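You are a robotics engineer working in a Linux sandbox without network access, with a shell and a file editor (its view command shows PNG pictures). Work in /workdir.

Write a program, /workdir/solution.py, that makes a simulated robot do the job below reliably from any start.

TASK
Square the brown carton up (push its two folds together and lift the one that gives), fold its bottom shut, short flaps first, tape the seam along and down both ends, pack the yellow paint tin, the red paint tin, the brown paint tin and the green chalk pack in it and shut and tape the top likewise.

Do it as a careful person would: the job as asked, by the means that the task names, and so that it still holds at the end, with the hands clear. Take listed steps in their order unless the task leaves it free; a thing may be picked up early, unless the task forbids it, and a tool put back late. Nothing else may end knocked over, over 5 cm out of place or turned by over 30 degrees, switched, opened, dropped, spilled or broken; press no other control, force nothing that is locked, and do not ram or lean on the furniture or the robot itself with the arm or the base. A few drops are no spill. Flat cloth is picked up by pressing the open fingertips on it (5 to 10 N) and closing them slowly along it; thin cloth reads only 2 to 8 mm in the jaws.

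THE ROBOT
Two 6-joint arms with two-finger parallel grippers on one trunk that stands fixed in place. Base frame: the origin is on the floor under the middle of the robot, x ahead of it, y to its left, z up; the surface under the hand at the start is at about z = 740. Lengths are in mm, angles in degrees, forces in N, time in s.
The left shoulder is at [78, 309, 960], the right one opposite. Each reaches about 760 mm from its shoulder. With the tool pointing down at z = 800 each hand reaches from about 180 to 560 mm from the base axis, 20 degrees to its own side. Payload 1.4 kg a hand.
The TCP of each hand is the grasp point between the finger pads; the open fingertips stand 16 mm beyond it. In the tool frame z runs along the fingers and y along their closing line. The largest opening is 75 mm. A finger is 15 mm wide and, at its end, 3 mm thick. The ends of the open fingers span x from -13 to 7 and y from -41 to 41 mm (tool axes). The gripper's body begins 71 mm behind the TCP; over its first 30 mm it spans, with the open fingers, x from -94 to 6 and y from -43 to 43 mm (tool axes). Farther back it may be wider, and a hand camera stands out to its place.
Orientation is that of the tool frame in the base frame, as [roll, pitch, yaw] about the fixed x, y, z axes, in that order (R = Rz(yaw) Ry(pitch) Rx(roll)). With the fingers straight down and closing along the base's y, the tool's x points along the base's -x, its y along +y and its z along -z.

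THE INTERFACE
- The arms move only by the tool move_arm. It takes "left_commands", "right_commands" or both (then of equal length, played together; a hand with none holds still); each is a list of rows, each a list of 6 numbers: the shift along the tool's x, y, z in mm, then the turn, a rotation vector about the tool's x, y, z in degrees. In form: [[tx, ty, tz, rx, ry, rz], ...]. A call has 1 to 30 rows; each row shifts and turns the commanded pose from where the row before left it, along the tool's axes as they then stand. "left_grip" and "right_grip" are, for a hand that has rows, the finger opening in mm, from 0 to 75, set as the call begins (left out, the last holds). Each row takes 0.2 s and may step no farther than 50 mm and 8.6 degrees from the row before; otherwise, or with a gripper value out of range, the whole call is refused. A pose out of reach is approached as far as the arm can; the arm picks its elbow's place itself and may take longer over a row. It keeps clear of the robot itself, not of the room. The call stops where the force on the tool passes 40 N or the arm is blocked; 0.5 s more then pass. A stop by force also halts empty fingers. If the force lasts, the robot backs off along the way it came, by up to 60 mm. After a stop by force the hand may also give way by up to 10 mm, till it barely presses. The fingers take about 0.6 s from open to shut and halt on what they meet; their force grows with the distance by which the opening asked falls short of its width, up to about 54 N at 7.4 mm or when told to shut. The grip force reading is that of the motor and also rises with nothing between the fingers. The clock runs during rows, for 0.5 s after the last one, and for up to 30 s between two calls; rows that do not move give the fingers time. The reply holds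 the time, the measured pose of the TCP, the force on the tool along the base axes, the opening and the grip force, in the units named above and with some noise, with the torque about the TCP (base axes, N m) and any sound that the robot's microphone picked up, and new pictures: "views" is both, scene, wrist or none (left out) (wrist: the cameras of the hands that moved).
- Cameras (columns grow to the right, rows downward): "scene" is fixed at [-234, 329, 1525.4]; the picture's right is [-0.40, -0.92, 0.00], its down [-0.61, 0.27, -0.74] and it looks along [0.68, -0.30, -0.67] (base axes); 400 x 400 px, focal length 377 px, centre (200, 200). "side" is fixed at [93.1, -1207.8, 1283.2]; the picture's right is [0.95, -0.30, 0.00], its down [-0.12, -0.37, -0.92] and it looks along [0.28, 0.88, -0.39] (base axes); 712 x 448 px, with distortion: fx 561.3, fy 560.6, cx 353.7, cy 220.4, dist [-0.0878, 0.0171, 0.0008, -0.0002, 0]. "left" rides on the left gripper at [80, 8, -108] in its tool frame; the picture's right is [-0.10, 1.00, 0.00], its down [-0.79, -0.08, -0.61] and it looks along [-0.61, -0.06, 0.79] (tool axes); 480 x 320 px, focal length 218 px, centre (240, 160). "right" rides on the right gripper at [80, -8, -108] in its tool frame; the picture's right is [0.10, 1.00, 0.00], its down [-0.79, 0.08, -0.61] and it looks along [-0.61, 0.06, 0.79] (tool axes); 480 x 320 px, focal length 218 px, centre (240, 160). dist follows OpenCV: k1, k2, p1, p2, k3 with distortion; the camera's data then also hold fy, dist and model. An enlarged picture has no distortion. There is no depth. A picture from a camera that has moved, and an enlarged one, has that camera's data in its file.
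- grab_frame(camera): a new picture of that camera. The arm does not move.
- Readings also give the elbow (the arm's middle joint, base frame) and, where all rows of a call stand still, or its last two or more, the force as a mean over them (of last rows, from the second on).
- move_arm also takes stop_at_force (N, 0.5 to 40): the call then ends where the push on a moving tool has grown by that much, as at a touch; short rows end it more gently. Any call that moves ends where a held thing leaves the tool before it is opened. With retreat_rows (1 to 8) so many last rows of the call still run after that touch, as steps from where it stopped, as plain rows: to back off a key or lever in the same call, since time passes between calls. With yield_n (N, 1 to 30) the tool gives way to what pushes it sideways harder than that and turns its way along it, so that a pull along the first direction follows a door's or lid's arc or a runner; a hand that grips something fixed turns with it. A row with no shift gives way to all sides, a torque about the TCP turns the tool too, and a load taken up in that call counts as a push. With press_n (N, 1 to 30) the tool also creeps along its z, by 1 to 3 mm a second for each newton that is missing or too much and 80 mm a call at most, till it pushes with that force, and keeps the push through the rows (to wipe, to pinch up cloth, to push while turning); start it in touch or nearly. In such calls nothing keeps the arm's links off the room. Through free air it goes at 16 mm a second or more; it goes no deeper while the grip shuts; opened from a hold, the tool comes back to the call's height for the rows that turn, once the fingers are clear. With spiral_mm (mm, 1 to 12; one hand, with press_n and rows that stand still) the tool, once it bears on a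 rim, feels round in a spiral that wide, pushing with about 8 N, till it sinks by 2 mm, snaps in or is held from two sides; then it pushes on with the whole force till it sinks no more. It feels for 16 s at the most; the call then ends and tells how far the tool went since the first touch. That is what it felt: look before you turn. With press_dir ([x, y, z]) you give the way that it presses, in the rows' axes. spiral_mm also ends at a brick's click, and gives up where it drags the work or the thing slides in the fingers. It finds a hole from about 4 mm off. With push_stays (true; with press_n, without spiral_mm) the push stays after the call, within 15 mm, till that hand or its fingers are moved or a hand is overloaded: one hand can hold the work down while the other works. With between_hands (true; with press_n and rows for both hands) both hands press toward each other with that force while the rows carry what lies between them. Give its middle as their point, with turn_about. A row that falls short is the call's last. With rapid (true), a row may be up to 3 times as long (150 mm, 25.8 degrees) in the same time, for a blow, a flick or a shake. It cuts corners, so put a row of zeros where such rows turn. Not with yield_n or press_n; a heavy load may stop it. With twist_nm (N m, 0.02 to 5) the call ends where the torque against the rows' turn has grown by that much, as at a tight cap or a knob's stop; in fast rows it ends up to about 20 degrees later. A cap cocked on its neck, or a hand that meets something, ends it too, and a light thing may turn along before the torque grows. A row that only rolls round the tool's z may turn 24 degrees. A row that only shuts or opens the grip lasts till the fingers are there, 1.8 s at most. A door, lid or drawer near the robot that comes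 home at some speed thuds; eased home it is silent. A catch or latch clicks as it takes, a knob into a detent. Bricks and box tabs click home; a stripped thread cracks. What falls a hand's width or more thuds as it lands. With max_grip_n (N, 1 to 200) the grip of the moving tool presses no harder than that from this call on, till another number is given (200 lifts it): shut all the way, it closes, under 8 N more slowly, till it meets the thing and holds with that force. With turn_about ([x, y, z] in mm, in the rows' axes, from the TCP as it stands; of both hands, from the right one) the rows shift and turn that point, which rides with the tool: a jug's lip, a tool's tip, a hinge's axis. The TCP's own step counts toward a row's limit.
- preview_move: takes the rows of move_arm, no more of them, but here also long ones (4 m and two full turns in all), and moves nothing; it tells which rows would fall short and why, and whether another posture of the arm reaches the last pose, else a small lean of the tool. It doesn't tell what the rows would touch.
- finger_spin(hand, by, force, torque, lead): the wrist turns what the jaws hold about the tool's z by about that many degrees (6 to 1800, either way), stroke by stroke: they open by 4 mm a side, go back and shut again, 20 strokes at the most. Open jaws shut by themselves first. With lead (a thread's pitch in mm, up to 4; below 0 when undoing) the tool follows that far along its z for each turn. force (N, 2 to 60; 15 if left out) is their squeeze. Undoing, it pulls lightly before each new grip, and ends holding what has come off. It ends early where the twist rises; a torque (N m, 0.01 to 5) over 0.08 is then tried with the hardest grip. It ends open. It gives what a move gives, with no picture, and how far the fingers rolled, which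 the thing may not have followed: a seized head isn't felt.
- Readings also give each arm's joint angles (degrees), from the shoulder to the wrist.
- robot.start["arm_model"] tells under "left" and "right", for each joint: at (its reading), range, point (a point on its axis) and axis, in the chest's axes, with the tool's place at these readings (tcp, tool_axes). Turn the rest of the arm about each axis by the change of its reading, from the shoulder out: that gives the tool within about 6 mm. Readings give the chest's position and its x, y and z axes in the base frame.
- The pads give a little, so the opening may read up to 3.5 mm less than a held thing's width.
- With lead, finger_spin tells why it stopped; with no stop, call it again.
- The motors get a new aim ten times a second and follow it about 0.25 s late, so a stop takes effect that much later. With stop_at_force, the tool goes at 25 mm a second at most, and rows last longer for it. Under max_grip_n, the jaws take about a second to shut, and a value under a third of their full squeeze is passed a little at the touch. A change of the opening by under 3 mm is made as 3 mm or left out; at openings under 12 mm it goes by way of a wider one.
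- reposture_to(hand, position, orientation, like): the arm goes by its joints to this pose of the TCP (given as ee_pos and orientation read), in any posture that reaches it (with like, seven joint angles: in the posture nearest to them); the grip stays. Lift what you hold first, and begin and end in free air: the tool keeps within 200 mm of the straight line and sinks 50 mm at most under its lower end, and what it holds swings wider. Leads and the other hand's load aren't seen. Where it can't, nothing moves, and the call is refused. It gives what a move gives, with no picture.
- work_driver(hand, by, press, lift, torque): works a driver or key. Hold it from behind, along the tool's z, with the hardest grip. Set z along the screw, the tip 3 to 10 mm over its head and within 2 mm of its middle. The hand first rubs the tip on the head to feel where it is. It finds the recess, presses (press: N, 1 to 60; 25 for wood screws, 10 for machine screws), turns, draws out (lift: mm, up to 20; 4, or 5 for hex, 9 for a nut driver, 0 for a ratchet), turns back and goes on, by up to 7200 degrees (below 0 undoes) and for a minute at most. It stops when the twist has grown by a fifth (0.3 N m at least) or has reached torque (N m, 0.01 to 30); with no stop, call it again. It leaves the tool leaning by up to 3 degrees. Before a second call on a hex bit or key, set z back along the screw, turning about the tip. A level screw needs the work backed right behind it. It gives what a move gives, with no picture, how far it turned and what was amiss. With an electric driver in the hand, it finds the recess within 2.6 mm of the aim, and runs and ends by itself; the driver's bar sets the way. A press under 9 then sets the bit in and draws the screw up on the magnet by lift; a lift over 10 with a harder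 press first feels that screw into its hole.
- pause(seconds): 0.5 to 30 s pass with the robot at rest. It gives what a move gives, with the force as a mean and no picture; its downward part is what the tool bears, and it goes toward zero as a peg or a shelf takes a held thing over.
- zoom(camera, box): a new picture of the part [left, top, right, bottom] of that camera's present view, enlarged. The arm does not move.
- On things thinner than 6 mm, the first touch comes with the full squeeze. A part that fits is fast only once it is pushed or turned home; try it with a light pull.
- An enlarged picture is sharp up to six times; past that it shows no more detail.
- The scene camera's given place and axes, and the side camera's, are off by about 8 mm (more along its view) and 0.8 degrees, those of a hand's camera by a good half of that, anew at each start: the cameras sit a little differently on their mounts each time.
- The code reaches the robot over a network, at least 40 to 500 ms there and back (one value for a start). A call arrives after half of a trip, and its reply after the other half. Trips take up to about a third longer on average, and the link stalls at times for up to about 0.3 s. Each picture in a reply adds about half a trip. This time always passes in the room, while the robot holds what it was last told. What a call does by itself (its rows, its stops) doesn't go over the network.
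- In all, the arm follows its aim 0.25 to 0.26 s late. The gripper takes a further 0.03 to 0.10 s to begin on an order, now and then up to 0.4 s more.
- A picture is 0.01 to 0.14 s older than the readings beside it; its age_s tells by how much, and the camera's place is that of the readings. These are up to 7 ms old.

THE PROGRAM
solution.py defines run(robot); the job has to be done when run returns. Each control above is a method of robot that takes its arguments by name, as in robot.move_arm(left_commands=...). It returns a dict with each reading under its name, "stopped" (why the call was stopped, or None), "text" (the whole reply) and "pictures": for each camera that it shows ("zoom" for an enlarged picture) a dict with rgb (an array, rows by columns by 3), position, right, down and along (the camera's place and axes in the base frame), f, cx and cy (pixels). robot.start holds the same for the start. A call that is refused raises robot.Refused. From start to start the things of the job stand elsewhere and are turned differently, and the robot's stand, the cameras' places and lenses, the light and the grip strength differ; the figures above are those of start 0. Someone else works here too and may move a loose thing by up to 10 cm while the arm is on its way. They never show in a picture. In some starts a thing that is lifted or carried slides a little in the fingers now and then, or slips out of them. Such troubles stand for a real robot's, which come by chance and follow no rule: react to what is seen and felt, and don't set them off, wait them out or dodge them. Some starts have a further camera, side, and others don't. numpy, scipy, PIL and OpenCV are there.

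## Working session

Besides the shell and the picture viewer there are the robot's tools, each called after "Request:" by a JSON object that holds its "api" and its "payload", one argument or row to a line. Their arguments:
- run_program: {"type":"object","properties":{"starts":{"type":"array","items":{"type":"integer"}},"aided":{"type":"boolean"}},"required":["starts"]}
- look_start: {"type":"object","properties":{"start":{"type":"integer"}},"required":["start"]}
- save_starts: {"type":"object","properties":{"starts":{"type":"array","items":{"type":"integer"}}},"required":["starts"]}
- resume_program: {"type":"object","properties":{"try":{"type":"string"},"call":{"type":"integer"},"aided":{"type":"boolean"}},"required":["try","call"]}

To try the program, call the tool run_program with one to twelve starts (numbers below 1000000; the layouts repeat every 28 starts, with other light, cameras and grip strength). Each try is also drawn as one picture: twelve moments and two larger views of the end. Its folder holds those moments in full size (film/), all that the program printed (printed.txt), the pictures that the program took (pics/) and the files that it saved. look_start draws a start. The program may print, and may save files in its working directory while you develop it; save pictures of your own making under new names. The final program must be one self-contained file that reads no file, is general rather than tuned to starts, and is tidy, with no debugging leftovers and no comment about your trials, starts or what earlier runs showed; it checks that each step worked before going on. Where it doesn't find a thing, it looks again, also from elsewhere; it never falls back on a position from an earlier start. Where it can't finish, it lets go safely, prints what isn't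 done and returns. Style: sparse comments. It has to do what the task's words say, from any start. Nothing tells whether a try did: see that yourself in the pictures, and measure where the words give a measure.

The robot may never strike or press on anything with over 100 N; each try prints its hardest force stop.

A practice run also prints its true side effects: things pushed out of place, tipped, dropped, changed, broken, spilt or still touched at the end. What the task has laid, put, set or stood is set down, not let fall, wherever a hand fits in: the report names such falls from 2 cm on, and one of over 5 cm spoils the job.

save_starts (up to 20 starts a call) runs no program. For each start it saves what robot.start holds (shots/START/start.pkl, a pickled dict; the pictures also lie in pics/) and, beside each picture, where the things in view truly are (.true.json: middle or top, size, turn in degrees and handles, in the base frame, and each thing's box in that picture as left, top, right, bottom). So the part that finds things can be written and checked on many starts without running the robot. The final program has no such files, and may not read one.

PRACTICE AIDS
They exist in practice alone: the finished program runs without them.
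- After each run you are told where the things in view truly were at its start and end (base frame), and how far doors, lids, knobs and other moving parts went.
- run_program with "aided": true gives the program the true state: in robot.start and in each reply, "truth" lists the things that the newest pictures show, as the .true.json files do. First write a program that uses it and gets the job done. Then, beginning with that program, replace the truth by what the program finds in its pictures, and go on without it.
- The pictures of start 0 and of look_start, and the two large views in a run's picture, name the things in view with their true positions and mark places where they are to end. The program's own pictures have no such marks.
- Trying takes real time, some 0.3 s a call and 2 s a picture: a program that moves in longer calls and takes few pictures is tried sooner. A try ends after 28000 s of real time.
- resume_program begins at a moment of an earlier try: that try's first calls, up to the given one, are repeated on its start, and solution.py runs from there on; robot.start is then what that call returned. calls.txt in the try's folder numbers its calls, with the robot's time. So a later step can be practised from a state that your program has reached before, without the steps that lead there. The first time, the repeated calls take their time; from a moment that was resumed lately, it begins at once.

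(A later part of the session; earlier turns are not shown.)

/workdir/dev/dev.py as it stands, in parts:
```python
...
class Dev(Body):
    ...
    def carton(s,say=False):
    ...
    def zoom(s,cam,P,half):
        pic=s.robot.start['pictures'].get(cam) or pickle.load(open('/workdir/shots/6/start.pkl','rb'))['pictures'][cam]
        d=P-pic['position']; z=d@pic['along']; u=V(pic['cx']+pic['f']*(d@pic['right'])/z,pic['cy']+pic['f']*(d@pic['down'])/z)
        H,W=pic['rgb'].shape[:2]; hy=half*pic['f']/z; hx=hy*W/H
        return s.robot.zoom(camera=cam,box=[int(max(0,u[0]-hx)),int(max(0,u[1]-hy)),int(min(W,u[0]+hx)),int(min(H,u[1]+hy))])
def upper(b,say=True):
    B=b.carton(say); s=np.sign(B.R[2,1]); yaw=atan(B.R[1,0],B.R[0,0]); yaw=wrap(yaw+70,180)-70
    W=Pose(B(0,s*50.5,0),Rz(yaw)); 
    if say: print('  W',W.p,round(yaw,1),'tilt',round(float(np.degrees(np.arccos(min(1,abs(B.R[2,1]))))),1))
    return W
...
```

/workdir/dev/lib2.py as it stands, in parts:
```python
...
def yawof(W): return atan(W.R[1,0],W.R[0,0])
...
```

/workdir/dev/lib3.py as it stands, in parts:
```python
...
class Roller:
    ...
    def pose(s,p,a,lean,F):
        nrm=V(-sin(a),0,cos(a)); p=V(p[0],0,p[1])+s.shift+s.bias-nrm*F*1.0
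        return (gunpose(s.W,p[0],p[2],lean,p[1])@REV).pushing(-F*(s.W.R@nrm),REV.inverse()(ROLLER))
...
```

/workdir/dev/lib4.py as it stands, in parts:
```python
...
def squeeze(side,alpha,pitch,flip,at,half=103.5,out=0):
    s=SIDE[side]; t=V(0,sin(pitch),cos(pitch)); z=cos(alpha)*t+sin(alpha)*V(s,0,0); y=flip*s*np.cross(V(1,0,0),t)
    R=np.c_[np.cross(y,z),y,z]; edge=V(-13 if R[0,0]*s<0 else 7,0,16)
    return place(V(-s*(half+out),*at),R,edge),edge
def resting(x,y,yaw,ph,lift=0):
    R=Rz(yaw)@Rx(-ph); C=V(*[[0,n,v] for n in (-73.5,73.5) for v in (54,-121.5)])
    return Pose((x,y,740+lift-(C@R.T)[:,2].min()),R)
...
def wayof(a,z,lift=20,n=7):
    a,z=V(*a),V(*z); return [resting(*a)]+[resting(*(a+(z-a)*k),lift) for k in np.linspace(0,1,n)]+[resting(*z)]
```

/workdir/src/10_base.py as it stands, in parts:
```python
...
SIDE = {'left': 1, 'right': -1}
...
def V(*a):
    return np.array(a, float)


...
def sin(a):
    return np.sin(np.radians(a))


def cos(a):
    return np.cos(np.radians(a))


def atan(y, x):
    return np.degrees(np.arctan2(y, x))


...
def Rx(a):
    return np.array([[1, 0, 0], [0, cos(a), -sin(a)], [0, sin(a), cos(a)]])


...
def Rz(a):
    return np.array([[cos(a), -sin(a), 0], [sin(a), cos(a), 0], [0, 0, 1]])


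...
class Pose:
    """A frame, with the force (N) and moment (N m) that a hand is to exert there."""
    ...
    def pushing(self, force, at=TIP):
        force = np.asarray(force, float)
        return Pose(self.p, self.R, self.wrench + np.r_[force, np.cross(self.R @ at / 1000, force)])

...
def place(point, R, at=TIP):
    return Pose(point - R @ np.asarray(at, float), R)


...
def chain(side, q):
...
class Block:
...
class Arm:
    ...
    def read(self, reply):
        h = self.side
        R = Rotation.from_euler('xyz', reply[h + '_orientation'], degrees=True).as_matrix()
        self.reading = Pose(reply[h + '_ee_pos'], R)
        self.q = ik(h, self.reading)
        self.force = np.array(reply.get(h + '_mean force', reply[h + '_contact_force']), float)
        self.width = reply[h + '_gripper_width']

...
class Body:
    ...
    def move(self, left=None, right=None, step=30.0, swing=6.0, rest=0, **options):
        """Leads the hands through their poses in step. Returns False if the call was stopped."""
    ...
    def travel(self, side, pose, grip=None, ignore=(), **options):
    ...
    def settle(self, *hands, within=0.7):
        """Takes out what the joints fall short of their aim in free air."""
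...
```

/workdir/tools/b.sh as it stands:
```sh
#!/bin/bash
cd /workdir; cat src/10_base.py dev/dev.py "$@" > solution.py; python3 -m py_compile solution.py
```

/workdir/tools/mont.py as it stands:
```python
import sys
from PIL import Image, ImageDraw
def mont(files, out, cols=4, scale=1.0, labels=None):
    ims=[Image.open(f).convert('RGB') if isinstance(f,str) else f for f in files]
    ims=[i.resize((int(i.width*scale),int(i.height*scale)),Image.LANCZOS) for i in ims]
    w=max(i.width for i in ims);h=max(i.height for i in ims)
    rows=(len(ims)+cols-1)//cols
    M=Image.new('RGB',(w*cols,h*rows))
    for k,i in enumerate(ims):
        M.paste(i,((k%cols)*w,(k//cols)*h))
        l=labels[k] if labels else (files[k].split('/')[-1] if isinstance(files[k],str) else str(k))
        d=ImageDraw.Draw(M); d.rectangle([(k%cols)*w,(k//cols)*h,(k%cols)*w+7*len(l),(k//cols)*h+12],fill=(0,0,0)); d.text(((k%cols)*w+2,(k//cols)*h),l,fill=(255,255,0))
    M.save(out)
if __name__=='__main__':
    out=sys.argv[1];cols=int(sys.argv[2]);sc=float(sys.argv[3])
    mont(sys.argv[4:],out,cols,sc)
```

Request:
{"api": "resume_program", "payload": {
  "try": "066_start6",
  "call": 586,
  "aided": true
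}}

```text
start 6: the program ran to its end; ended at 561 s after 31 calls; force stops 0; side effects: none; picture: runs/068_start6/film.png
truly, at the start (base frame, mm): brown carton middle [420.0, -60.0, 742.0], turned -90.0 degrees; yellow paint tin middle [457.0, 199.0, 759.0], turned 2.0 degrees; brown carton inside top [375.0, -60.0, 813.0], turned -90.0 degrees; red paint tin middle [604.0, 130.0, 759.0], turned -175.0 degrees; brown paint tin middle [474.0, 302.0, 759.0], turned -159.0 degrees; green chalk pack middle [342.0, 296.0, 753.0], turned -70.0 degrees; brown carton left bottom flap middle [338.0, -30.0, 748.0], turned to 0.0 degrees (shut 90.0, open 0.0); brown carton front bottom flap middle [334.0, -60.0, 742.0], turned to 0.0 degrees (shut 90.0, open 0.0); brown carton left wall middle [420.0, -30.0, 748.0], turned to 2.0 degrees (shut 90.0, open 0.0); brown carton back bottom flap middle [334.0, -200.0, 751.0], turned to 0.0 degrees (shut 90.0, open 0.0); brown carton right bottom flap middle [338.0, -230.0, 744.0], turned to -0.0 degrees (shut 90.0, open 0.0); brown carton back wall middle [420.0, -200.0, 751.0], turned to 178.0 degrees (shut 90.0, open 0.0); brown carton left top flap middle [502.0, -30.0, 748.0], turned to 0.0 degrees (shut 90.0, open 0.0); brown carton front top flap middle [506.0, -60.0, 742.0], turned to 0.0 degrees (shut 90.0, open 0.0); brown carton right wall middle [420.0, -230.0, 744.0], turned to 2.0 degrees (shut 90.0, open 0.0); brown carton back top flap middle [506.0, -200.0, 751.0], turned to 0.0 degrees (shut 90.0, open 0.0)
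truly, at the end (base frame, mm): brown carton middle [358.0, 3.0, 861.0], turned -86.0 degrees; yellow paint tin middle [457.0, 199.0, 759.0], turned 2.0 degrees; brown carton inside top [429.0, 8.0, 906.0], turned -86.0 degrees; red paint tin middle [604.0, 130.0, 759.0], turned -175.0 degrees; brown paint tin middle [474.0, 302.0, 759.0], turned -159.0 degrees; green chalk pack middle [342.0, 296.0, 753.0], turned -70.0 degrees; brown carton left wall middle [423.0, 107.0, 861.0], turned to 88.1 degrees (shut 90.0, open 0.0); brown carton right wall middle [436.0, -96.0, 861.0], turned to 88.1 degrees (shut 90.0, open 0.0); brown carton left top flap middle [423.0, 107.0, 779.0], turned to -0.0 degrees (shut 90.0, open 0.0); brown carton right top flap middle [436.0, -96.0, 779.0], turned to -0.0 degrees (shut 90.0, open 0.0); brown carton left bottom flap middle [424.0, 72.0, 908.0], turned to 89.8 degrees (shut 90.0, open 0.0); brown carton right bottom flap middle [435.0, -60.0, 904.0], turned to 97.3 degrees (shut 90.0, open 0.0); brown carton front bottom flap middle [393.0, 6.0, 912.0], turned to 90.2 degrees (shut 90.0, open 0.0); brown carton front top flap middle [357.0, 3.0, 775.0], turned to -1.1 degrees (shut 90.0, open 0.0); brown carton back bottom flap middle [466.0, 6.0, 912.0], turned to 90.1 degrees (shut 90.0, open 0.0); brown carton back wall middle [501.0, 8.0, 861.0], turned to 91.9 degrees (shut 90.0, open 0.0)
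truly, parts that move: brown carton left bottom flap turns from 90 (shut) to 0 (open) degrees: 0 at the start, 0 to 89.9 on the way, 89.8 at the end; brown carton front bottom flap turns from 90 (shut) to 0 (open) degrees: 0 at the start, 0 to 90.2 on the way, 90.2 at the end; brown carton left wall turns from 90 (shut) to 0 (open) degrees: 2 at the start, 2 to 88.1 on the way, 88.1 at the end; brown carton back bottom flap turns from 90 (shut) to 0 (open) degrees: 0 at the start, 0 to 90.2 on the way, 90.1 at the end; brown carton right bottom flap turns from 90 (shut) to 0 (open) degrees: -0 at the start, -0 to 97.5 on the way, 97.3 at the end; brown carton back wall turns from 90 (shut) to 0 (open) degrees: 178 at the start, 91.9 to 178 on the way, 91.9 at the end; brown carton left top flap turns from 90 (shut) to 0 (open) degrees: 0 at the start, 0 to 0 on the way, -0 at the end; brown carton front top flap turns from 90 (shut) to 0 (open) degrees: 0 at the start, -1.3 to 1.1 on the way, -1.1 at the end
  T 588 brown[363, -10, 861]y-83t90 fb=90 kb=90 lb=90 rb=98 th=88
  W [435.   -3.  911.5] -82.7 tilt 0.0
546.8 [ 1.  -2.  -3.5] [  22.9 -177.7    0.9] [-3.2 -1.3 -1.3] [-3.9  1.6 -0.5]
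548.4 [ -8.2  -2.5 -35.4] [-14.4 164.4  -0.4] [-1.1  1.   1.7] [-5.8  4.2 -0.3]
550.0 [ -3.8  -2.  -41. ] [-10.4 149.6  -0.6] [-0.9  1.3  1.2] [-6.1  4.6 -0.1]
551.8 [  1.5  -1.5 -35.9] [ -7.9 134.8  -1.1] [-3.5  0.9  1.5] [-5.2  4.4  2.2]
553.5 [  6.3  -0.5 -23.4] [ -6.1 119.8   0.6] [-4.6 -0.3  1.6] [-1.5  4.7  6.9]
555.1 [15.2  3.  -1.4] [ -5.2 104.9   2.3] [-3.5  2.   0.2] [ 6.9  7.9 29.5]
556.7 [28.   6.  27.5] [-3.1 90.   3.1] [-3.8  4.6  0.4] [14.3  8.1 31.9]
558.0 [30.   6.5 47.5] [-3.1 90.   3.1] [-2.   5.1  1.8] [15.8  8.2 49.4]
  T 617 brown[358, 3, 861]y-86t90 fb=90 kb=90 lb=90 rb=97 th=88
```

```bash
cd /workdir; cat > dev/h3.py <<'E'
def run(robot):
    b=Dev(robot,('066_start6',586))
    def P(h,B,out=0,F=0):
        g,e=squeeze(h,55,120,-1,(-25,-5),103.5,out); return (B@g).pushing(B.R[:,0]*SIDE[h]*F,e)
    for F in (8,8,16):
      W=upper(b); B0=resting(*W.p[:2],yawof(W),0)
      b.move(**{h:[P(h,B0,20),P(h,B0,4),P(h,B0,0,F)] for h in SIDE},step=8)
      way=wayof((*W.p[:2],yawof(W),0),(400,0,-90,90),20,13)
      for B in way[1:]:
        b.move(**{h:P(h,B,0,F) for h in SIDE},step=15,swing=4); c=b.carton(); c=c@Pose((0,0,0),Rx(-90)) ; print(b.reply['time_s'],c.p-B.p,round(atan(c.R[0,2],c.R[2,2])),round(atan(B.R[0,2],B.R[2,2])),b.left.force,b.right.force,b.reply.get('heard',''))
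        if c.p[2]-B.p[2]<-25: break
      else: break
      b.move(**{h:[P(h,B,3),P(h,B,30)] for h in SIDE},step=8)
    b.zoom('scene',B0.p,200)
    b.move(**{h:[P(h,B,3),P(h,B,30)] for h in SIDE},step=8); b.carton(True)
E
tools/b.sh dev/lib2.py dev/lib3.py dev/lib4.py dev/h3.py
```

```text
(no output)
```

Request:
{"api": "resume_program", "payload": {
  "try": "066_start6",
  "call": 586,
  "aided": true
}}

```text
start 6: the program ran to its end; ended at 569 s after 34 calls; force stops 0; side effects: none; picture: runs/069_start6/film.png
truly, at the start (base frame, mm): brown carton middle [420.0, -60.0, 742.0], turned -90.0 degrees; yellow paint tin middle [457.0, 199.0, 759.0], turned 2.0 degrees; brown carton inside top [375.0, -60.0, 813.0], turned -90.0 degrees; red paint tin middle [604.0, 130.0, 759.0], turned -175.0 degrees; brown paint tin middle [474.0, 302.0, 759.0], turned -159.0 degrees; green chalk pack middle [342.0, 296.0, 753.0], turned -70.0 degrees; brown carton left bottom flap middle [338.0, -30.0, 748.0], turned to 0.0 degrees (shut 90.0, open 0.0); brown carton front bottom flap middle [334.0, -60.0, 742.0], turned to 0.0 degrees (shut 90.0, open 0.0); brown carton left wall middle [420.0, -30.0, 748.0], turned to 2.0 degrees (shut 90.0, open 0.0); brown carton back bottom flap middle [334.0, -200.0, 751.0], turned to 0.0 degrees (shut 90.0, open 0.0); brown carton right bottom flap middle [338.0, -230.0, 744.0], turned to -0.0 degrees (shut 90.0, open 0.0); brown carton back wall middle [420.0, -200.0, 751.0], turned to 178.0 degrees (shut 90.0, open 0.0); brown carton left top flap middle [502.0, -30.0, 748.0], turned to 0.0 degrees (shut 90.0, open 0.0); brown carton front top flap middle [506.0, -60.0, 742.0], turned to 0.0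 degrees (shut 90.0, open 0.0); brown carton right wall middle [420.0, -230.0, 744.0], turned to 2.0 degrees (shut 90.0, open 0.0); brown carton back top flap middle [506.0, -200.0, 751.0], turned to 0.0 degrees (shut 90.0, open 0.0)
truly, at the end (base frame, mm): brown carton middle [348.0, -8.0, 861.0], turned -89.0 degrees; yellow paint tin middle [457.0, 199.0, 759.0], turned 2.0 degrees; brown carton inside top [419.0, -7.0, 906.0], turned -89.0 degrees; red paint tin middle [604.0, 130.0, 759.0], turned -175.0 degrees; brown paint tin middle [474.0, 302.0, 759.0], turned -159.0 degrees; green chalk pack middle [342.0, 296.0, 753.0], turned -70.0 degrees; brown carton right wall middle [421.0, -111.0, 861.0], turned to 88.1 degrees (shut 90.0, open 0.0); brown carton left wall middle [418.0, 93.0, 861.0], turned to 88.1 degrees (shut 90.0, open 0.0); brown carton right bottom flap middle [421.0, -75.0, 904.0], turned to 97.3 degrees (shut 90.0, open 0.0); brown carton left bottom flap middle [418.0, 57.0, 908.0], turned to 89.9 degrees (shut 90.0, open 0.0); brown carton left top flap middle [418.0, 93.0, 779.0], turned to -0.0 degrees (shut 90.0, open 0.0); brown carton right top flap middle [421.0, -111.0, 779.0], turned to -0.0 degrees (shut 90.0, open 0.0); brown carton front bottom flap middle [383.0, -7.0, 912.0], turned to 90.2 degrees (shut 90.0, open 0.0); brown carton back bottom flap middle [456.0, -11.0, 912.0], turned to 90.1 degrees (shut 90.0, open 0.0); brown carton back wall middle [491.0, -10.0, 861.0], turned to 91.9 degrees (shut 90.0, open 0.0); brown carton front top flap middle [348.0, -8.0, 775.0], turned to 0.5 degrees (shut 90.0, open 0.0)
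truly, parts that move: brown carton left bottom flap turns from 90 (shut) to 0 (open) degrees: 0 at the start, 0 to 89.9 on the way, 89.9 at the end; brown carton front bottom flap turns from 90 (shut) to 0 (open) degrees: 0 at the start, 0 to 90.2 on the way, 90.2 at the end; brown carton left wall turns from 90 (shut) to 0 (open) degrees: 2 at the start, 2 to 88.1 on the way, 88.1 at the end; brown carton back bottom flap turns from 90 (shut) to 0 (open) degrees: 0 at the start, 0 to 90.2 on the way, 90.1 at the end; brown carton right bottom flap turns from 90 (shut) to 0 (open) degrees: -0 at the start, -0 to 97.5 on the way, 97.3 at the end; brown carton back wall turns from 90 (shut) to 0 (open) degrees: 178 at the start, 91.9 to 178 on the way, 91.9 at the end; brown carton left top flap turns from 90 (shut) to 0 (open) degrees: 0 at the start, 0 to 0 on the way, -0 at the end; brown carton front top flap turns from 90 (shut) to 0 (open) degrees: 0 at the start, 0 to 1.1 on the way, 0.5 at the end
  T 588 brown[363, -10, 861]y-83t90 fb=90 kb=90 lb=90 rb=98 th=88
  W [435.   -3.  911.5] -82.7 tilt 0.0
547.0 [ 5.  -2.5 -9. ] -179 0 [ 2.4  8.  -5.3] [ 3.7 -9.2 -4.1] 
548.2 [  0.9  -2.8 -29.1] 180 7 [-2.5  5.2 -2.2] [-0.8 -4.9 -5.2] 
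  T 598 brown[361, -10, 861]y-85t90 fb=90 kb=90 lb=90 rb=98 th=88
  W [433.   -5.5 911.5] -84.4 tilt 0.0
554.4 [-0.5 -0.5 -2.5] -179 0 [ 2.3  7.9 -7.6] [ 3.9 -7.5 -5.9] 
555.8 [ -4.2  -2.5 -29.1] 180 7 [ 0.3  3.9 -5.3] [-0.8 -6.6 -5.2] 
  T 608 brown[354, -10, 861]y-86t90 fb=90 kb=90 lb=90 rb=97 th=88
  W [425.5  -7.  911.5] -85.8 tilt 0.0
562.7 [ 3.  -1.5 -7.5] -179 0 [ 3.5 14.3 -7.1] [  1.1 -13.3  -4.5] 
563.9 [ -2.4  -2.1 -26.6] -180 7 [-0.9 11.1 -6.1] [  1.7 -15.2  -1.7] 
  T 620 brown[348, -8, 861]y-89t90 fb=90 kb=90 lb=90 rb=97 th=88
```

```bash
cd /workdir; cat > dev/h3.py <<'E'
def run(robot):
    b=Dev(robot,('066_start6',586)); F=10
    def P(h,B,out=0,F=0):
        g,e=squeeze(h,55,120,-1,(-25,-5),103.5,out); return (B@g).pushing(B.R[:,0]*SIDE[h]*F,e)
    for steps in ([(0,10),(0,20),(0,28),(0,36),(0,44)],[(0,10),(2,8),(4,6),(7,4),(10,4),(15,4),(25,4)]):
      W=upper(b,False); B0=resting(*W.p[:2],yawof(W),0)
      b.move(**{h:[P(h,B0,20),P(h,B0,4),P(h,B0,0,F)] for h in SIDE},step=8); print(b.carton().p-B0.p)
      for ph,lift in steps:
        B=resting(*W.p[:2],yawof(W),ph,lift)
        b.move(**{h:P(h,B,0,F) for h in SIDE},step=5,swing=2); c=b.carton(); c=c@Pose((0,0,0),Rx(-90)) ; print(b.reply['time_s'],ph,lift,c.p-B.p,round(atan(c.R[0,2],c.R[2,2])),b.left.pose.p-b.left.aim.p,b.right.pose.p-b.right.aim.p,b.left.force,b.right.force,b.reply.get('heard',''))
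        if c.p[2]-B.p[2]<-30: break
      b.zoom('scene',B0.p,200)
      b.move(**{h:[P(h,B0,0,F),P(h,B0,3),P(h,B0,30)] for h in SIDE},step=8)
E
tools/b.sh dev/lib2.py dev/lib3.py dev/lib4.py dev/h3.py
```

```text
(no output)
```

Request:
{"api": "resume_program", "payload": {
  "try": "066_start6",
  "call": 586,
  "aided": true
}}

```text
start 6: the program ran to its end; ended at 572 s after 50 calls; force stops 0; side effects: none; picture: runs/070_start6/film.png
truly, at the start (base frame, mm): brown carton middle [420.0, -60.0, 742.0], turned -90.0 degrees; yellow paint tin middle [457.0, 199.0, 759.0], turned 2.0 degrees; brown carton inside top [375.0, -60.0, 813.0], turned -90.0 degrees; red paint tin middle [604.0, 130.0, 759.0], turned -175.0 degrees; brown paint tin middle [474.0, 302.0, 759.0], turned -159.0 degrees; green chalk pack middle [342.0, 296.0, 753.0], turned -70.0 degrees; brown carton left bottom flap middle [338.0, -30.0, 748.0], turned to 0.0 degrees (shut 90.0, open 0.0); brown carton front bottom flap middle [334.0, -60.0, 742.0], turned to 0.0 degrees (shut 90.0, open 0.0); brown carton left wall middle [420.0, -30.0, 748.0], turned to 2.0 degrees (shut 90.0, open 0.0); brown carton back bottom flap middle [334.0, -200.0, 751.0], turned to 0.0 degrees (shut 90.0, open 0.0); brown carton right bottom flap middle [338.0, -230.0, 744.0], turned to -0.0 degrees (shut 90.0, open 0.0); brown carton back wall middle [420.0, -200.0, 751.0], turned to 178.0 degrees (shut 90.0, open 0.0); brown carton left top flap middle [502.0, -30.0, 748.0], turned to 0.0 degrees (shut 90.0, open 0.0); brown carton front top flap middle [506.0, -60.0, 742.0], turned to 0.0 degrees (shut 90.0, open 0.0); brown carton right wall middle [420.0, -230.0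, 744.0], turned to 2.0 degrees (shut 90.0, open 0.0); brown carton back top flap middle [506.0, -200.0, 751.0], turned to 0.0 degrees (shut 90.0, open 0.0)
truly, at the end (base frame, mm): brown carton middle [368.0, -11.0, 861.0], turned -83.0 degrees; yellow paint tin middle [457.0, 199.0, 759.0], turned 2.0 degrees; brown carton inside top [439.0, -2.0, 906.0], turned -83.0 degrees; red paint tin middle [604.0, 130.0, 759.0], turned -175.0 degrees; brown paint tin middle [474.0, 302.0, 759.0], turned -159.0 degrees; green chalk pack middle [342.0, 296.0, 753.0], turned -70.0 degrees; brown carton left wall middle [427.0, 97.0, 861.0], turned to 88.1 degrees (shut 90.0, open 0.0); brown carton right wall middle [453.0, -105.0, 861.0], turned to 88.1 degrees (shut 90.0, open 0.0); brown carton left top flap middle [427.0, 97.0, 779.0], turned to -0.0 degrees (shut 90.0, open 0.0); brown carton right top flap middle [453.0, -105.0, 779.0], turned to -0.0 degrees (shut 90.0, open 0.0); brown carton right bottom flap middle [449.0, -70.0, 904.0], turned to 97.5 degrees (shut 90.0, open 0.0); brown carton left bottom flap middle [430.0, 61.0, 908.0], turned to 89.8 degrees (shut 90.0, open 0.0); brown carton front bottom flap middle [404.0, -7.0, 912.0], turned to 90.1 degrees (shut 90.0, open 0.0); brown carton back bottom flap middle [476.0, -2.0, 912.0], turned to 90.0 degrees (shut 90.0, open 0.0); brown carton front top flap middle [369.0, -11.0, 775.0], turned to 0.6 degrees (shut 90.0, open 0.0); brown carton back wall middle [511.0, 3.0, 861.0], turned to 91.9 degrees (shut 90.0, open 0.0)
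truly, parts that move: brown carton left bottom flap turns from 90 (shut) to 0 (open) degrees: 0 at the start, 0 to 89.9 on the way, 89.8 at the end; brown carton front bottom flap turns from 90 (shut) to 0 (open) degrees: 0 at the start, 0 to 90.2 on the way, 90.1 at the end; brown carton left wall turns from 90 (shut) to 0 (open) degrees: 2 at the start, 2 to 88.1 on the way, 88.1 at the end; brown carton back bottom flap turns from 90 (shut) to 0 (open) degrees: 0 at the start, 0 to 90.2 on the way, 90 at the end; brown carton right bottom flap turns from 90 (shut) to 0 (open) degrees: -0 at the start, -0 to 97.5 on the way, 97.5 at the end; brown carton back wall turns from 90 (shut) to 0 (open) degrees: 178 at the start, 91.9 to 178 on the way, 91.9 at the end; brown carton left top flap turns from 90 (shut) to 0 (open) degrees: 0 at the start, 0 to 0 on the way, -0 at the end; brown carton front top flap turns from 90 (shut) to 0 (open) degrees: 0 at the start, 0 to 1.1 on the way, 0.6 at the end
[ 0.5 -2.   0. ]
547.4 0 10 [ 3.5 -2.5 -5.5] -179 [-1.7 -1.7 -1.3] [-5.4  1.8 -0. ] [ 2.4 10.  -5.5] [  3.3 -10.3  -3.7] 
548.6 0 20 [ 4.5 -2.5 -9. ] -179 [-1.1 -1.3 -0.6] [-6.2  2.4 -1.5] [ 0.5  9.8 -4.2] [ 2.5 -8.6 -3.9] 
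549.8 0 28 [  4.5  -2.5 -10. ] -179 [-0.8 -1.  -0.8] [-6.   2.5 -2.3] [ 0.5 10.3 -4.1] [ 2.8 -8.5 -6.2] 
551.0 0 36 [ 4.5 -2.5 -9. ] -180 [-0.9 -0.9 -0.1] [-6.3  2.4 -1.7] [ 2.3  8.8 -6.5] [ 2.9 -9.7 -3.9] 
552.2 0 44 [  3.5  -2.5 -10. ] -179 [-0.6 -0.9  0.2] [-6.4  2.4 -2.3] [ 1.7 10.6 -5. ] [ 1.3 -9.2 -5.2] 
[ 0.5 -0.5  0. ]
560.0 0 10 [ 1.  -1.5 -5. ] -179 [-4.2 -0.6 -1.5] [-5.4  2.6 -1.4] [ 0.7  9.8 -5.7] [ 3.3 -8.8 -3.8] 
561.4 2 8 [ 3.  -1.5 -5. ] -179 [-2.4 -0.6  0.9] [-5.6  2.6  0.2] [ 0.3  9.5 -4.9] [ 2.3 -9.9 -2.2] 
562.6 4 6 [ 3.5 -0.5 -9.3] 180 [-2.6 -0.5  0.2] [-5.   2.9  0.5] [-1.9  8.  -4.4] [-0.2 -8.8 -2.7] 
563.8 7 4 [  3.5  -0.5 -10.6] 180 [-1.9 -0.3  0.9] [-5.1  2.8  0.6] [-2.9  8.  -2.5] [ 0.2 -9.7 -2.4] 
565.1 10 4 [  3.5  -0.5 -13.4] 180 [-1.5 -0.2  0.2] [-4.1  3.1  0.9] [-2.6  7.2 -3.4] [-0.4 -8.4 -4.4] 
566.5 15 4 [  3.5  -0.5 -17.4] 180 [-2.7  0.   2.8] [-4.8  2.8  0.4] [-4.1  7.3 -1.4] [ 0.2 -8.  -3.3] 
568.5 25 4 [  4.    0.5 -21.2] 180 [-1.3  1.4  0.6] [-5.6  4.3  2.1] [-1.9  5.9 -3.8] [ 0.8 -7.7 -2.8]
```

```bash
cd /workdir; cat > dev/h3.py <<'E'
def run(robot):
    b=Dev(robot,('066_start6',586)); F=10
    for alpha,pitch,flip,width,spin in ((55,170,-1,60,0),(55,170,1,60,0),(72,150,1,60,0),(55,170,1,0,0),(45,170,1,0,90),(65,170,1,0,90)):
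      def P(h,B,out=0,F=0):
        g,e=squeeze(h,alpha,pitch,flip,(0,-25),103.5,out)
        if spin: e=V(0,0,16); g=place(V(-SIDE[h]*(105+out),0,-25),min((g.R@Rz(k) for k in (90,-90)),key=lambda R:(B.R@R)[0,0]),e)
        return (B@g).pushing(B.R[:,0]*SIDE[h]*F,e)
      W=upper(b,False); B0=resting(*W.p[:2],yawof(W),0); b.blocks['box']=Block(B0@Pose((0,0,-34)),103.5,73.5,88)
      for h in SIDE: b.travel(h,P(h,B0,25),width)
      b.settle(*SIDE)
      b.move(**{h:[P(h,B0,4),P(h,B0,0,F)] for h in SIDE},step=8); z0=[a.pose.p[2] for a in b.arms.values()]
      print(alpha,pitch,flip,width,spin)
      for lift in (8,16):
        B=resting(*W.p[:2],yawof(W),0,lift)
        b.move(**{h:P(h,B,0,F) for h in SIDE},step=5,swing=2); c=b.carton(); c=c@Pose((0,0,0),Rx(-90)) ; print('  ',c.p-B0.p,round(atan(c.R[0,2],c.R[2,2])),V(*[a.pose.p[2] for a in b.arms.values()])-z0,b.left.force,b.right.force)
      b.zoom('scene',B0.p,200)
      b.move(**{h:[P(h,B0,0,F),P(h,B0,3),P(h,B0,30)] for h in SIDE},step=8)
E
tools/b.sh dev/lib2.py dev/lib3.py dev/lib4.py dev/h3.py
```

```text
(no output)
```

Request:
{"api": "resume_program", "payload": {
  "try": "066_start6",
  "call": 586,
  "aided": true
}}

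```text
start 6: the program crashed; ended at 598 s after 53 calls; force stops 0; side effects: carton right is still touched; carton left is still touched; picture: runs/071_start6/film.png
truly, at the start (base frame, mm): brown carton middle [420.0, -60.0, 742.0], turned -90.0 degrees; yellow paint tin middle [457.0, 199.0, 759.0], turned 2.0 degrees; brown carton inside top [375.0, -60.0, 813.0], turned -90.0 degrees; red paint tin middle [604.0, 130.0, 759.0], turned -175.0 degrees; brown paint tin middle [474.0, 302.0, 759.0], turned -159.0 degrees; green chalk pack middle [342.0, 296.0, 753.0], turned -70.0 degrees; brown carton left bottom flap middle [338.0, -30.0, 748.0], turned to 0.0 degrees (shut 90.0, open 0.0); brown carton front bottom flap middle [334.0, -60.0, 742.0], turned to 0.0 degrees (shut 90.0, open 0.0); brown carton left wall middle [420.0, -30.0, 748.0], turned to 2.0 degrees (shut 90.0, open 0.0); brown carton back bottom flap middle [334.0, -200.0, 751.0], turned to 0.0 degrees (shut 90.0, open 0.0); brown carton right bottom flap middle [338.0, -230.0, 744.0], turned to -0.0 degrees (shut 90.0, open 0.0); brown carton back wall middle [420.0, -200.0, 751.0], turned to 178.0 degrees (shut 90.0, open 0.0); brown carton left top flap middle [502.0, -30.0, 748.0], turned to 0.0 degrees (shut 90.0, open 0.0); brown carton front top flap middle [506.0, -60.0, 742.0], turned to 0.0 degrees (shut 90.0, open 0.0); brown carton right wall middle [420.0, -230.0, 744.0], turned to 2.0 degrees (shut 90.0, open 0.0); brown carton back top flap middle [506.0, -200.0, 751.0], turned to 0.0 degrees (shut 90.0, open 0.0)
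truly, at the end (base frame, mm): brown carton middle [365.0, -20.0, 872.0], turned -79.0 degrees; yellow paint tin middle [457.0, 199.0, 759.0], turned 2.0 degrees; brown carton inside top [436.0, -4.0, 915.0], turned -79.0 degrees; red paint tin middle [604.0, 130.0, 759.0], turned -175.0 degrees; brown paint tin middle [474.0, 302.0, 759.0], turned -159.0 degrees; green chalk pack middle [342.0, 296.0, 753.0], turned -70.0 degrees; brown carton left wall middle [417.0, 91.0, 864.0], turned to 88.1 degrees (shut 90.0, open 0.0); brown carton right wall middle [455.0, -109.0, 878.0], turned to 88.1 degrees (shut 90.0, open 0.0); brown carton right top flap middle [455.0, -115.0, 796.0], turned to -0.0 degrees (shut 90.0, open 0.0); brown carton left top flap middle [417.0, 85.0, 782.0], turned to -0.0 degrees (shut 90.0, open 0.0); brown carton left bottom flap middle [423.0, 59.0, 913.0], turned to 89.9 degrees (shut 90.0, open 0.0); brown carton right bottom flap middle [450.0, -71.0, 917.0], turned to 97.5 degrees (shut 90.0, open 0.0); brown carton front bottom flap middle [400.0, -10.0, 922.0], turned to 90.2 degrees (shut 90.0, open 0.0); brown carton back wall middle [507.0, 2.0, 870.0], turned to 91.9 degrees (shut 90.0, open 0.0); brown carton back bottom flap middle [472.0, -1.0, 921.0], turned to 90.1 degrees (shut 90.0, open 0.0); brown carton front top flap middle [365.0, -26.0, 786.0], turned to 0.6 degrees (shut 90.0, open 0.0)
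truly, parts that move: brown carton left bottom flap turns from 90 (shut) to 0 (open) degrees: 0 at the start, 0 to 89.9 on the way, 89.9 at the end; brown carton front bottom flap turns from 90 (shut) to 0 (open) degrees: 0 at the start, 0 to 90.2 on the way, 90.2 at the end; brown carton left wall turns from 90 (shut) to 0 (open) degrees: 2 at the start, 2 to 88.1 on the way, 88.1 at the end; brown carton back bottom flap turns from 90 (shut) to 0 (open) degrees: 0 at the start, 0 to 90.2 on the way, 90.1 at the end; brown carton right bottom flap turns from 90 (shut) to 0 (open) degrees: -0 at the start, -0 to 97.5 on the way, 97.5 at the end; brown carton back wall turns from 90 (shut) to 0 (open) degrees: 178 at the start, 91.9 to 178 on the way, 91.9 at the end; brown carton left top flap turns from 90 (shut) to 0 (open) degrees: 0 at the start, 0 to 0 on the way, -0 at the end; brown carton front top flap turns from 90 (shut) to 0 (open) degrees: 0 at the start, 0 to 1.1 on the way, 0.6 at the end
55 170 -1 60 0
   [-1.  -1.5  0. ] -180 [6.1 5.7] [-0.4  9.7 -2.9] [ 1.7 -9.4 -2.7]
   [-1.  -1.5 -0.5] 180 [14.  13.3] [-0.9  8.7 -3.8] [ 0.3 -9.8 -2.2]
55 170 1 60 0
   [ 0.  -4.5  0. ] -180 [4.9 6.8] [ 1.6 10.2 -2.8] [  0.7 -10.1  -2.6]
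   [ 0.  -4.5  0. ] 180 [13.7 15.2] [-2.6  9.6 -3.6] [ 1.1 -9.9 -3.2]
  LIMIT 626 right [   0.    0.   42.  103.   41.   17. -118.]
  LIMIT 627 right [   0.    0.   42.  103.   41.   17. -118.]
  LIMIT 628 right [   0.    0.   42.  103.   41.   17. -118.]
  LIMIT 629 right [   0.    0.   42.  103.   41.   17. -118.]
  LIMIT 630 right [   0.    0.   42.  103.   41.   17. -118.]
  LIMIT 631 right [   0.    0.   42.  103.   41.   17. -118.]
  LIMIT 632 right [  -1.6    3.    39.   108.    27.    16.  -120. ]
72 150 1 60 0
  LIMIT 633 right [   0.7    4.    37.   109.    26.    16.  -117. ]
   [ 0.5 -1.   6.5] -180 [2.9 7.4] [-2.3  9.6 -5.5] [ 3.5 -9.5 -5.3]
  LIMIT 636 right [   0.7    4.    36.   109.    27.    16.  -117. ]
   [1.  0.  9.5] -180 [11.1 13.7] [-0.9  8.9 -4.5] [ 1.6 -8.9 -3.6]
Traceback (most recent call last):
  File "solution.py", line 636, in run
    b.move(**{h:[P(h,B0,0,F),P(h,B0,3),P(h,B0,30)] for h in SIDE},step=8)
    ~~~~~~^^^^^^^^^^^^^^^^^^^^^^^^^^^^^^^^^^^^^^^^^^^^^^^^^^^^^^^^^^^^^^^
  File "solution.py", line 296, in move
    commands[h] += [self.arms[h].steer(a.toward(b, k / n)) for k in range(1, n + 1)]
                    ~~~~~~~~~~~~~~~~~~^^^^^^^^^^^^^^^^^^^^
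  File "solution.py", line 250, in steer
    raise Trouble('out of reach')
<run_path>.Trouble: out of reach
```

```bash
cd /workdir; cat >> dev/lib4.py <<'E'
def astride(side,gamma,pitch,at,width=75,half=103.5,out=0):
    s=SIDE[side]; t=V(0,sin(pitch),cos(pitch)); z=cos(gamma)*t+sin(gamma)*V(s,0,0); y=s*(sin(gamma)*t-cos(gamma)*V(s,0,0))
    edge=V(-3,s*width/2,16)
    return place(V(-s*(half+out),*at),np.c_[np.cross(y,z),y,z],edge),edge
E
cat > dev/h3.py <<'E'
def run(robot):
    b=Dev(robot,('066_start6',586)); F=10
    for gamma,pitch,width,at in ((45,150,0,(0,-25)),(68,130,0,(0,-25)),(40,115,75,(-40,-12))):
      def P(h,B,out=0,F=0):
        g,e=astride(h,gamma,pitch,at,width,out=out+(0 if width else 2))
        return (B@g).pushing(B.R[:,0]*SIDE[h]*F,e)
      W=upper(b,False); B0=resting(*W.p[:2],yawof(W),0); b.blocks['box']=Block(B0@Pose((0,0,-34)),103.5,73.5,88)
      for h in SIDE: b.travel(h,P(h,B0,25),width)
      b.settle(*SIDE)
      b.move(**{h:[P(h,B0,4),P(h,B0,0,F)] for h in SIDE},step=8); z0=[a.pose.p[2] for a in b.arms.values()]
      print(gamma,pitch,width)
      for ph,lift in ((0,8),(0,16))+(((15,16),(30,16),(45,16),(60,16),(75,16),(90,16),(90,0)) if width else ()):
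        B=resting(*W.p[:2],yawof(W),ph,lift)
        b.move(**{h:P(h,B,0,F) for h in SIDE},step=10,swing=4); c=b.carton(); c=c@Pose((0,0,0),Rx(-90)) ; print('  ',ph,c.p-B.p,round(atan(c.R[0,2],c.R[2,2])),V(*[a.pose.p[2] for a in b.arms.values()])-z0,b.left.force,b.right.force)
        if ph in (15,60): b.zoom('scene',B0.p,200)
      b.move(**{h:[P(h,B if width else B0,0,F),P(h,B if width else B0,3),P(h,B if width else B0,30)] for h in SIDE},step=8)
E
tools/b.sh dev/lib2.py dev/lib3.py dev/lib4.py dev/h3.py
```

```text
(no output)
```

Request:
{"api": "resume_program", "payload": {
  "try": "066_start6",
  "call": 586,
  "aided": true
}}

```text
start 6: the program crashed; ended at 599 s after 67 calls; force stops 0; side effects: carton front bottom is still touched; picture: runs/072_start6/film.png
truly, at the start (base frame, mm): brown carton middle [420.0, -60.0, 742.0], turned -90.0 degrees; yellow paint tin middle [457.0, 199.0, 759.0], turned 2.0 degrees; brown carton inside top [375.0, -60.0, 813.0], turned -90.0 degrees; red paint tin middle [604.0, 130.0, 759.0], turned -175.0 degrees; brown paint tin middle [474.0, 302.0, 759.0], turned -159.0 degrees; green chalk pack middle [342.0, 296.0, 753.0], turned -70.0 degrees; brown carton left bottom flap middle [338.0, -30.0, 748.0], turned to 0.0 degrees (shut 90.0, open 0.0); brown carton front bottom flap middle [334.0, -60.0, 742.0], turned to 0.0 degrees (shut 90.0, open 0.0); brown carton left wall middle [420.0, -30.0, 748.0], turned to 2.0 degrees (shut 90.0, open 0.0); brown carton back bottom flap middle [334.0, -200.0, 751.0], turned to 0.0 degrees (shut 90.0, open 0.0); brown carton right bottom flap middle [338.0, -230.0, 744.0], turned to -0.0 degrees (shut 90.0, open 0.0); brown carton back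 wall middle [420.0, -200.0, 751.0], turned to 178.0 degrees (shut 90.0, open 0.0); brown carton left top flap middle [502.0, -30.0, 748.0], turned to 0.0 degrees (shut 90.0, open 0.0); brown carton front top flap middle [506.0, -60.0, 742.0], turned to 0.0 degrees (shut 90.0, open 0.0); brown carton right wall middle [420.0, -230.0, 744.0], turned to 2.0 degrees (shut 90.0, open 0.0); brown carton back top flap middle [506.0, -200.0, 751.0], turned to 0.0 degrees (shut 90.0, open 0.0)
truly, at the end (base frame, mm): brown carton middle [366.0, 28.0, 861.0], turned -93.0 degrees; yellow paint tin middle [457.0, 199.0, 759.0], turned 2.0 degrees; brown carton inside top [438.0, 24.0, 906.0], turned -93.0 degrees; red paint tin middle [604.0, 130.0, 759.0], turned -175.0 degrees; green chalk pack middle [342.0, 296.0, 753.0], turned -70.0 degrees; brown carton right bottom flap middle [435.0, -45.0, 904.0], turned to 97.5 degrees (shut 90.0, open 0.0); brown carton front bottom flap middle [402.0, 26.0, 912.0], turned to 90.2 degrees (shut 90.0, open 0.0); brown carton right wall middle [432.0, -80.0, 861.0], turned to 88.1 degrees (shut 90.0, open 0.0); brown carton back bottom flap middle [473.0, 17.0, 912.0], turned to 90.0 degrees (shut 90.0, open 0.0); brown carton left bottom flap middle [440.0, 88.0, 908.0], turned to 89.8 degrees (shut 90.0, open 0.0); brown carton left wall middle [444.0, 123.0, 861.0], turned to 88.1 degrees (shut 90.0, open 0.0); brown carton back wall middle [509.0, 15.0, 861.0], turned to 91.9 degrees (shut 90.0, open 0.0); brown carton right top flap middle [432.0, -80.0, 779.0], turned to -0.0 degrees (shut 90.0, open 0.0); brown carton front top flap middle [366.0, 28.0, 775.0], turned to -0.3 degrees (shut 90.0, open 0.0); brown carton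 left top flap middle [444.0, 123.0, 779.0], turned to -0.0 degrees (shut 90.0, open 0.0); brown carton back top flap middle [508.0, 15.0, 775.0], turned to 1.1 degrees (shut 90.0, open 0.0)
truly, parts that move: brown carton left bottom flap turns from 90 (shut) to 0 (open) degrees: 0 at the start, 0 to 89.9 on the way, 89.8 at the end; brown carton front bottom flap turns from 90 (shut) to 0 (open) degrees: 0 at the start, 0 to 90.2 on the way, 90.2 at the end; brown carton left wall turns from 90 (shut) to 0 (open) degrees: 2 at the start, 2 to 88.1 on the way, 88.1 at the end; brown carton back bottom flap turns from 90 (shut) to 0 (open) degrees: 0 at the start, 0 to 90.2 on the way, 90 at the end; brown carton right bottom flap turns from 90 (shut) to 0 (open) degrees: -0 at the start, -0 to 97.5 on the way, 97.5 at the end; brown carton back wall turns from 90 (shut) to 0 (open) degrees: 178 at the start, 91.9 to 178 on the way, 91.9 at the end; brown carton left top flap turns from 90 (shut) to 0 (open) degrees: 0 at the start, 0 to 0 on the way, -0 at the end; brown carton front top flap turns from 90 (shut) to 0 (open) degrees: 0 at the start, -0.3 to 1.1 on the way, -0.3 at the end
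45 150 0
   0 [-2.5  0.  -5.5] 180 [1.6 4.8] [-2.7 10.6 -5.5] [ -0.7 -10.4  -3.5]
   0 [-1.5  0.  -5. ] -180 [ 8.9 14.9] [-2.5 10.7 -5.4] [  0.  -10.8  -2. ]
68 130 0
   0 [ 0.  -2.  -2.5] -179 [4.  6.9] [-1.6 11.2 -4.1] [-1.3 -8.  -3.5]
   0 [ 1.5 -2.  -3. ] -179 [11.2 15.2] [-1.5 10.4 -4.7] [ 0.7 -9.5 -3. ]
SHORT 623 ["row 4 (row 4: the arm would meet the robot's body; short by 15.0 mm and 1.0 degrees)"]
40 115 75
   0 [-5.5 34.  -8.5] 180 [ 5.3 11.8] [-0.3 -0.7 -5.5] [ 0.3  0.  -0.1]
   0 [ -5.5  34.  -16.5] 180 [10.4 19.9] [ 1.4 -2.2 -5.7] [-0.6  0.5 -3.1]
   15 [ -6.   34.5 -31.4] 180 [15.2 54.3] [-3.8 -3.  -1.7] [-0.8  0.6 -3.3]
   30 [ -6.   34.5 -37. ] 180 [21.2 79.2] [-5.4 -2.3 -1.7] [-5.3  0.  -0.6]
   45 [ -4.5  33.  -32.9] 180 [26.5 90.6] [-8.4 -1.   1.4] [-6.5 -0.8 -1.6]
SHORT 647 ['row 4 (row 4: joint 4 at its end (1 is at the shoulder); short by 5.0 mm and 4.0 degrees)']
   60 [ -2.5  28.5 -19.4] 180 [36.7 89.5] [-3.3  3.1  7.2] [-6.  -0.2  0.1]
SHORT 651 ['row 1 (row 1: joint 4 at its end (1 is at the shoulder); short by 5.0 mm and 3.0 degrees)']
   75 [-2.  27.5  2.6] 180 [37.3 85.7] [-5.3  2.8  8.2] [-11.1  -1.5  -1.8]
Traceback (most recent call last):
  File "solution.py", line 637, in run
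    b.move(**{h:P(h,B,0,F) for h in SIDE},step=10,swing=4); c=b.carton(); c=c@Pose((0,0,0),Rx(-90)) ; print('  ',ph,c.p-B.p,round(atan(c.R[0,2],c.R[2,2])),V(*[a.pose.p[2] for a in b.arms.values()])-z0,b.left.force,b.right.force)
    ~~~~~~^^^^^^^^^^^^^^^^^^^^^^^^^^^^^^^^^^^^^^^^^^^^^^^^
  File "solution.py", line 296, in move
    commands[h] += [self.arms[h].steer(a.toward(b, k / n)) for k in range(1, n + 1)]
                    ~~~~~~~~~~~~~~~~~~^^^^^^^^^^^^^^^^^^^^
  File "solution.py", line 250, in steer
    raise Trouble('out of reach')
<run_path>.Trouble: out of reach
```

```bash
cd /workdir; python3 - <<'E'
import pickle,numpy as np
np.set_printoptions(precision=1,suppress=True,linewidth=200)
exec(open('src/10_base.py').read())
S=pickle.load(open('runs/072_start6/states.pkl','rb'))
for k in sorted(S):
    if 620<=k<=630:
        for h in ('left','right'):
            a=S[k][h]; print(k,h,a['q'],a['q_aim'],a['reading'][1],a['command'][1], chain(h,a['q'])[1][3:5].ravel())
E
grep -l "robot's body" runs/*/printed.txt; sed -n 620,626p runs/072_start6/calls.txt; python3 tools/mont.py scratch/a.png 2 1.2 shots/6/pics/*side.png start0/pics/000_side.png
```

```text
620 left [  1.5  32.  138.7 -49.2  29.6  13.7] [  1.8  32.3 138.4 -49.7  29.3  14. ] [417.7 140.9 838.3] [418.7 139.8 839.1] [318.6 293.2 951.7 381.7 291.6 913. ]
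620 right [ -0.9  36.5 116.4  -6.1  17.4 -21.9] [ -0.6  36.4 116.3  -6.   17.2 -21.6] [ 446.4 -152.1  842.1] [ 447.6 -152.7  842.3] [ 402.  -305.2  981.1  442.4 -305.8  919.2]
623 left [  4.8  15.7 163.7 -49.   28.5  13.3] [ 30.1  10.4 162.  -61.7  83.4  16.7] [283.  130.  843.5] [364.3  84.  868.4] [213.5 287.2 969.8 269.7 282.6 921.8]
623 right [ -0.9  36.6 116.2  -5.7  17.3 -22.2] [ -0.6  36.4 116.3  -6.   17.2 -21.6] [ 446.5 -152.1  842.2] [ 447.6 -152.7  842.3] [ 402.6 -305.2  981.4  442.8 -305.8  919.3]
624 left [  4.7  15.8 163.7 -49.2  28.4  13.3] [ 30.1  10.4 162.  -61.7  83.4  16.7] [282.7 129.9 843.4] [364.3  84.  868.4] [213.4 287.3 969.5 269.5 282.6 921.5]
624 right [ 16.3   9.2 161.2 -59.7  59.4   2.8] [ 16.3   9.1 161.  -59.8  59.8   2.9] [ 370.2 -118.9  871.4] [ 368.7 -117.9  868.7] [ 215.6 -254.4  989.   282.  -234.9  962.8]
625 left [  6.8  14.  165.  -63.5  29.8  28.2] [ 30.1  10.4 162.  -61.7  83.4  16.7] [296.3 116.2 877.5] [373.4  65.2 903.6] [207.  282.6 972.2 273.3 274.7 940.3]
625 right [ 16.3   9.2 161.  -59.9  59.5   3.1] [ 16.3   9.1 161.  -59.8  59.8   2.9] [ 371.8 -118.8  872.7] [ 377.2 -116.4  879.8] [ 216.3 -254.3  989.2  282.9 -234.8  963.4]
626 left [  7.3  12.9 165.  -59.7  30.1  21.4] [ 30.1  10.4 162.  -61.7  83.4  16.7] [293.6 116.8 871. ] [376.1  68.2 898.3] [206.7 281.2 974.7 271.4 272.9 939.9]
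626 right [ 16.4   8.8 160.7 -59.3  60.2   2.8] [ 16.3   9.1 161.  -59.8  59.8   2.9] [ 374.1 -119.2  874.3] [ 377.7 -117.4  879. ] [ 217.2 -253.6  990.7  283.7 -234.   965.1]
627 left [  7.1  13.3 165.1 -65.   30.4  24.4] [ 30.1  10.4 162.  -61.7  83.4  16.7] [301.7 116.  880.4] [379.1  66.3 906.5] [206.5 281.7 973.7 274.  273.3 944.3]
627 right [ 16.    8.9 160.9 -60.5  60.    3.3] [ 16.3   9.1 161.  -59.8  59.8   2.9] [ 375.9 -120.7  876.9] [ 374.2 -121.9  872.7] [ 216.8 -255.   990.2  283.9 -235.8  965.7]
628 left [  7.4  12.8 165.  -57.4  30.4  19.2] [ 30.1  10.4 162.  -61.7  83.4  16.7] [290.8 118.  865.3] [373.8  69.8 892.3] [206.5 281.  974.9 269.8 272.8 937.4]
628 right [ 16.4   9.2 161.2 -59.6  59.8   2.8] [ 16.3   9.1 161.  -59.8  59.8   2.9] [ 371.  -119.5  871.3] [ 369.  -117.6  868.2] [ 215.6 -254.2  989.1  282.  -234.7  962.9]
629 left [  7.4  13.  165.  -64.8  30.4  24.2] [ 30.1  10.4 162.  -61.7  83.4  16.7] [301.2 115.  881.4] [379.1  66.3 906.5] [206.5 281.1 974.5 273.9 272.4 945.3]
629 right [ 16.    9.  161.1 -59.3  59.7   2.9] [ 16.3   9.1 161.  -59.8  59.8   2.9] [ 372.3 -121.   872.2] [ 377.8 -119.   878.5] [ 216.4 -255.1  989.9  282.9 -236.   963.7]
630 left [ 15.3  14.2 167.4 -87.2  30.4  44.1] [ 34.9  12.7 158.5 -60.7  88.   18.3] [275.4  76.2 927.7] [360.3   3.4 926.8] [193.  263.5 969.3 264.2 244.  963.7]
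630 right [ 25.3  10.2 159.2 -62.4  57.8   7.2] [ 22.3  10.4 159.9 -61.2  65.4   5.5] [346.3 -61.4 886.8] [348.3 -56.8 890.4] [ 214.5 -226.9  990.2  278.5 -196.6  968.7]
runs/072_start6/printed.txt
620 577.7 s move_arm
621 577.8 s grab_frame
622 577.9 s grab_frame
623 579.3 s move_arm
624 582.5 s move_arm
625 583.3 s move_arm
626 584.1 s move_arm
```

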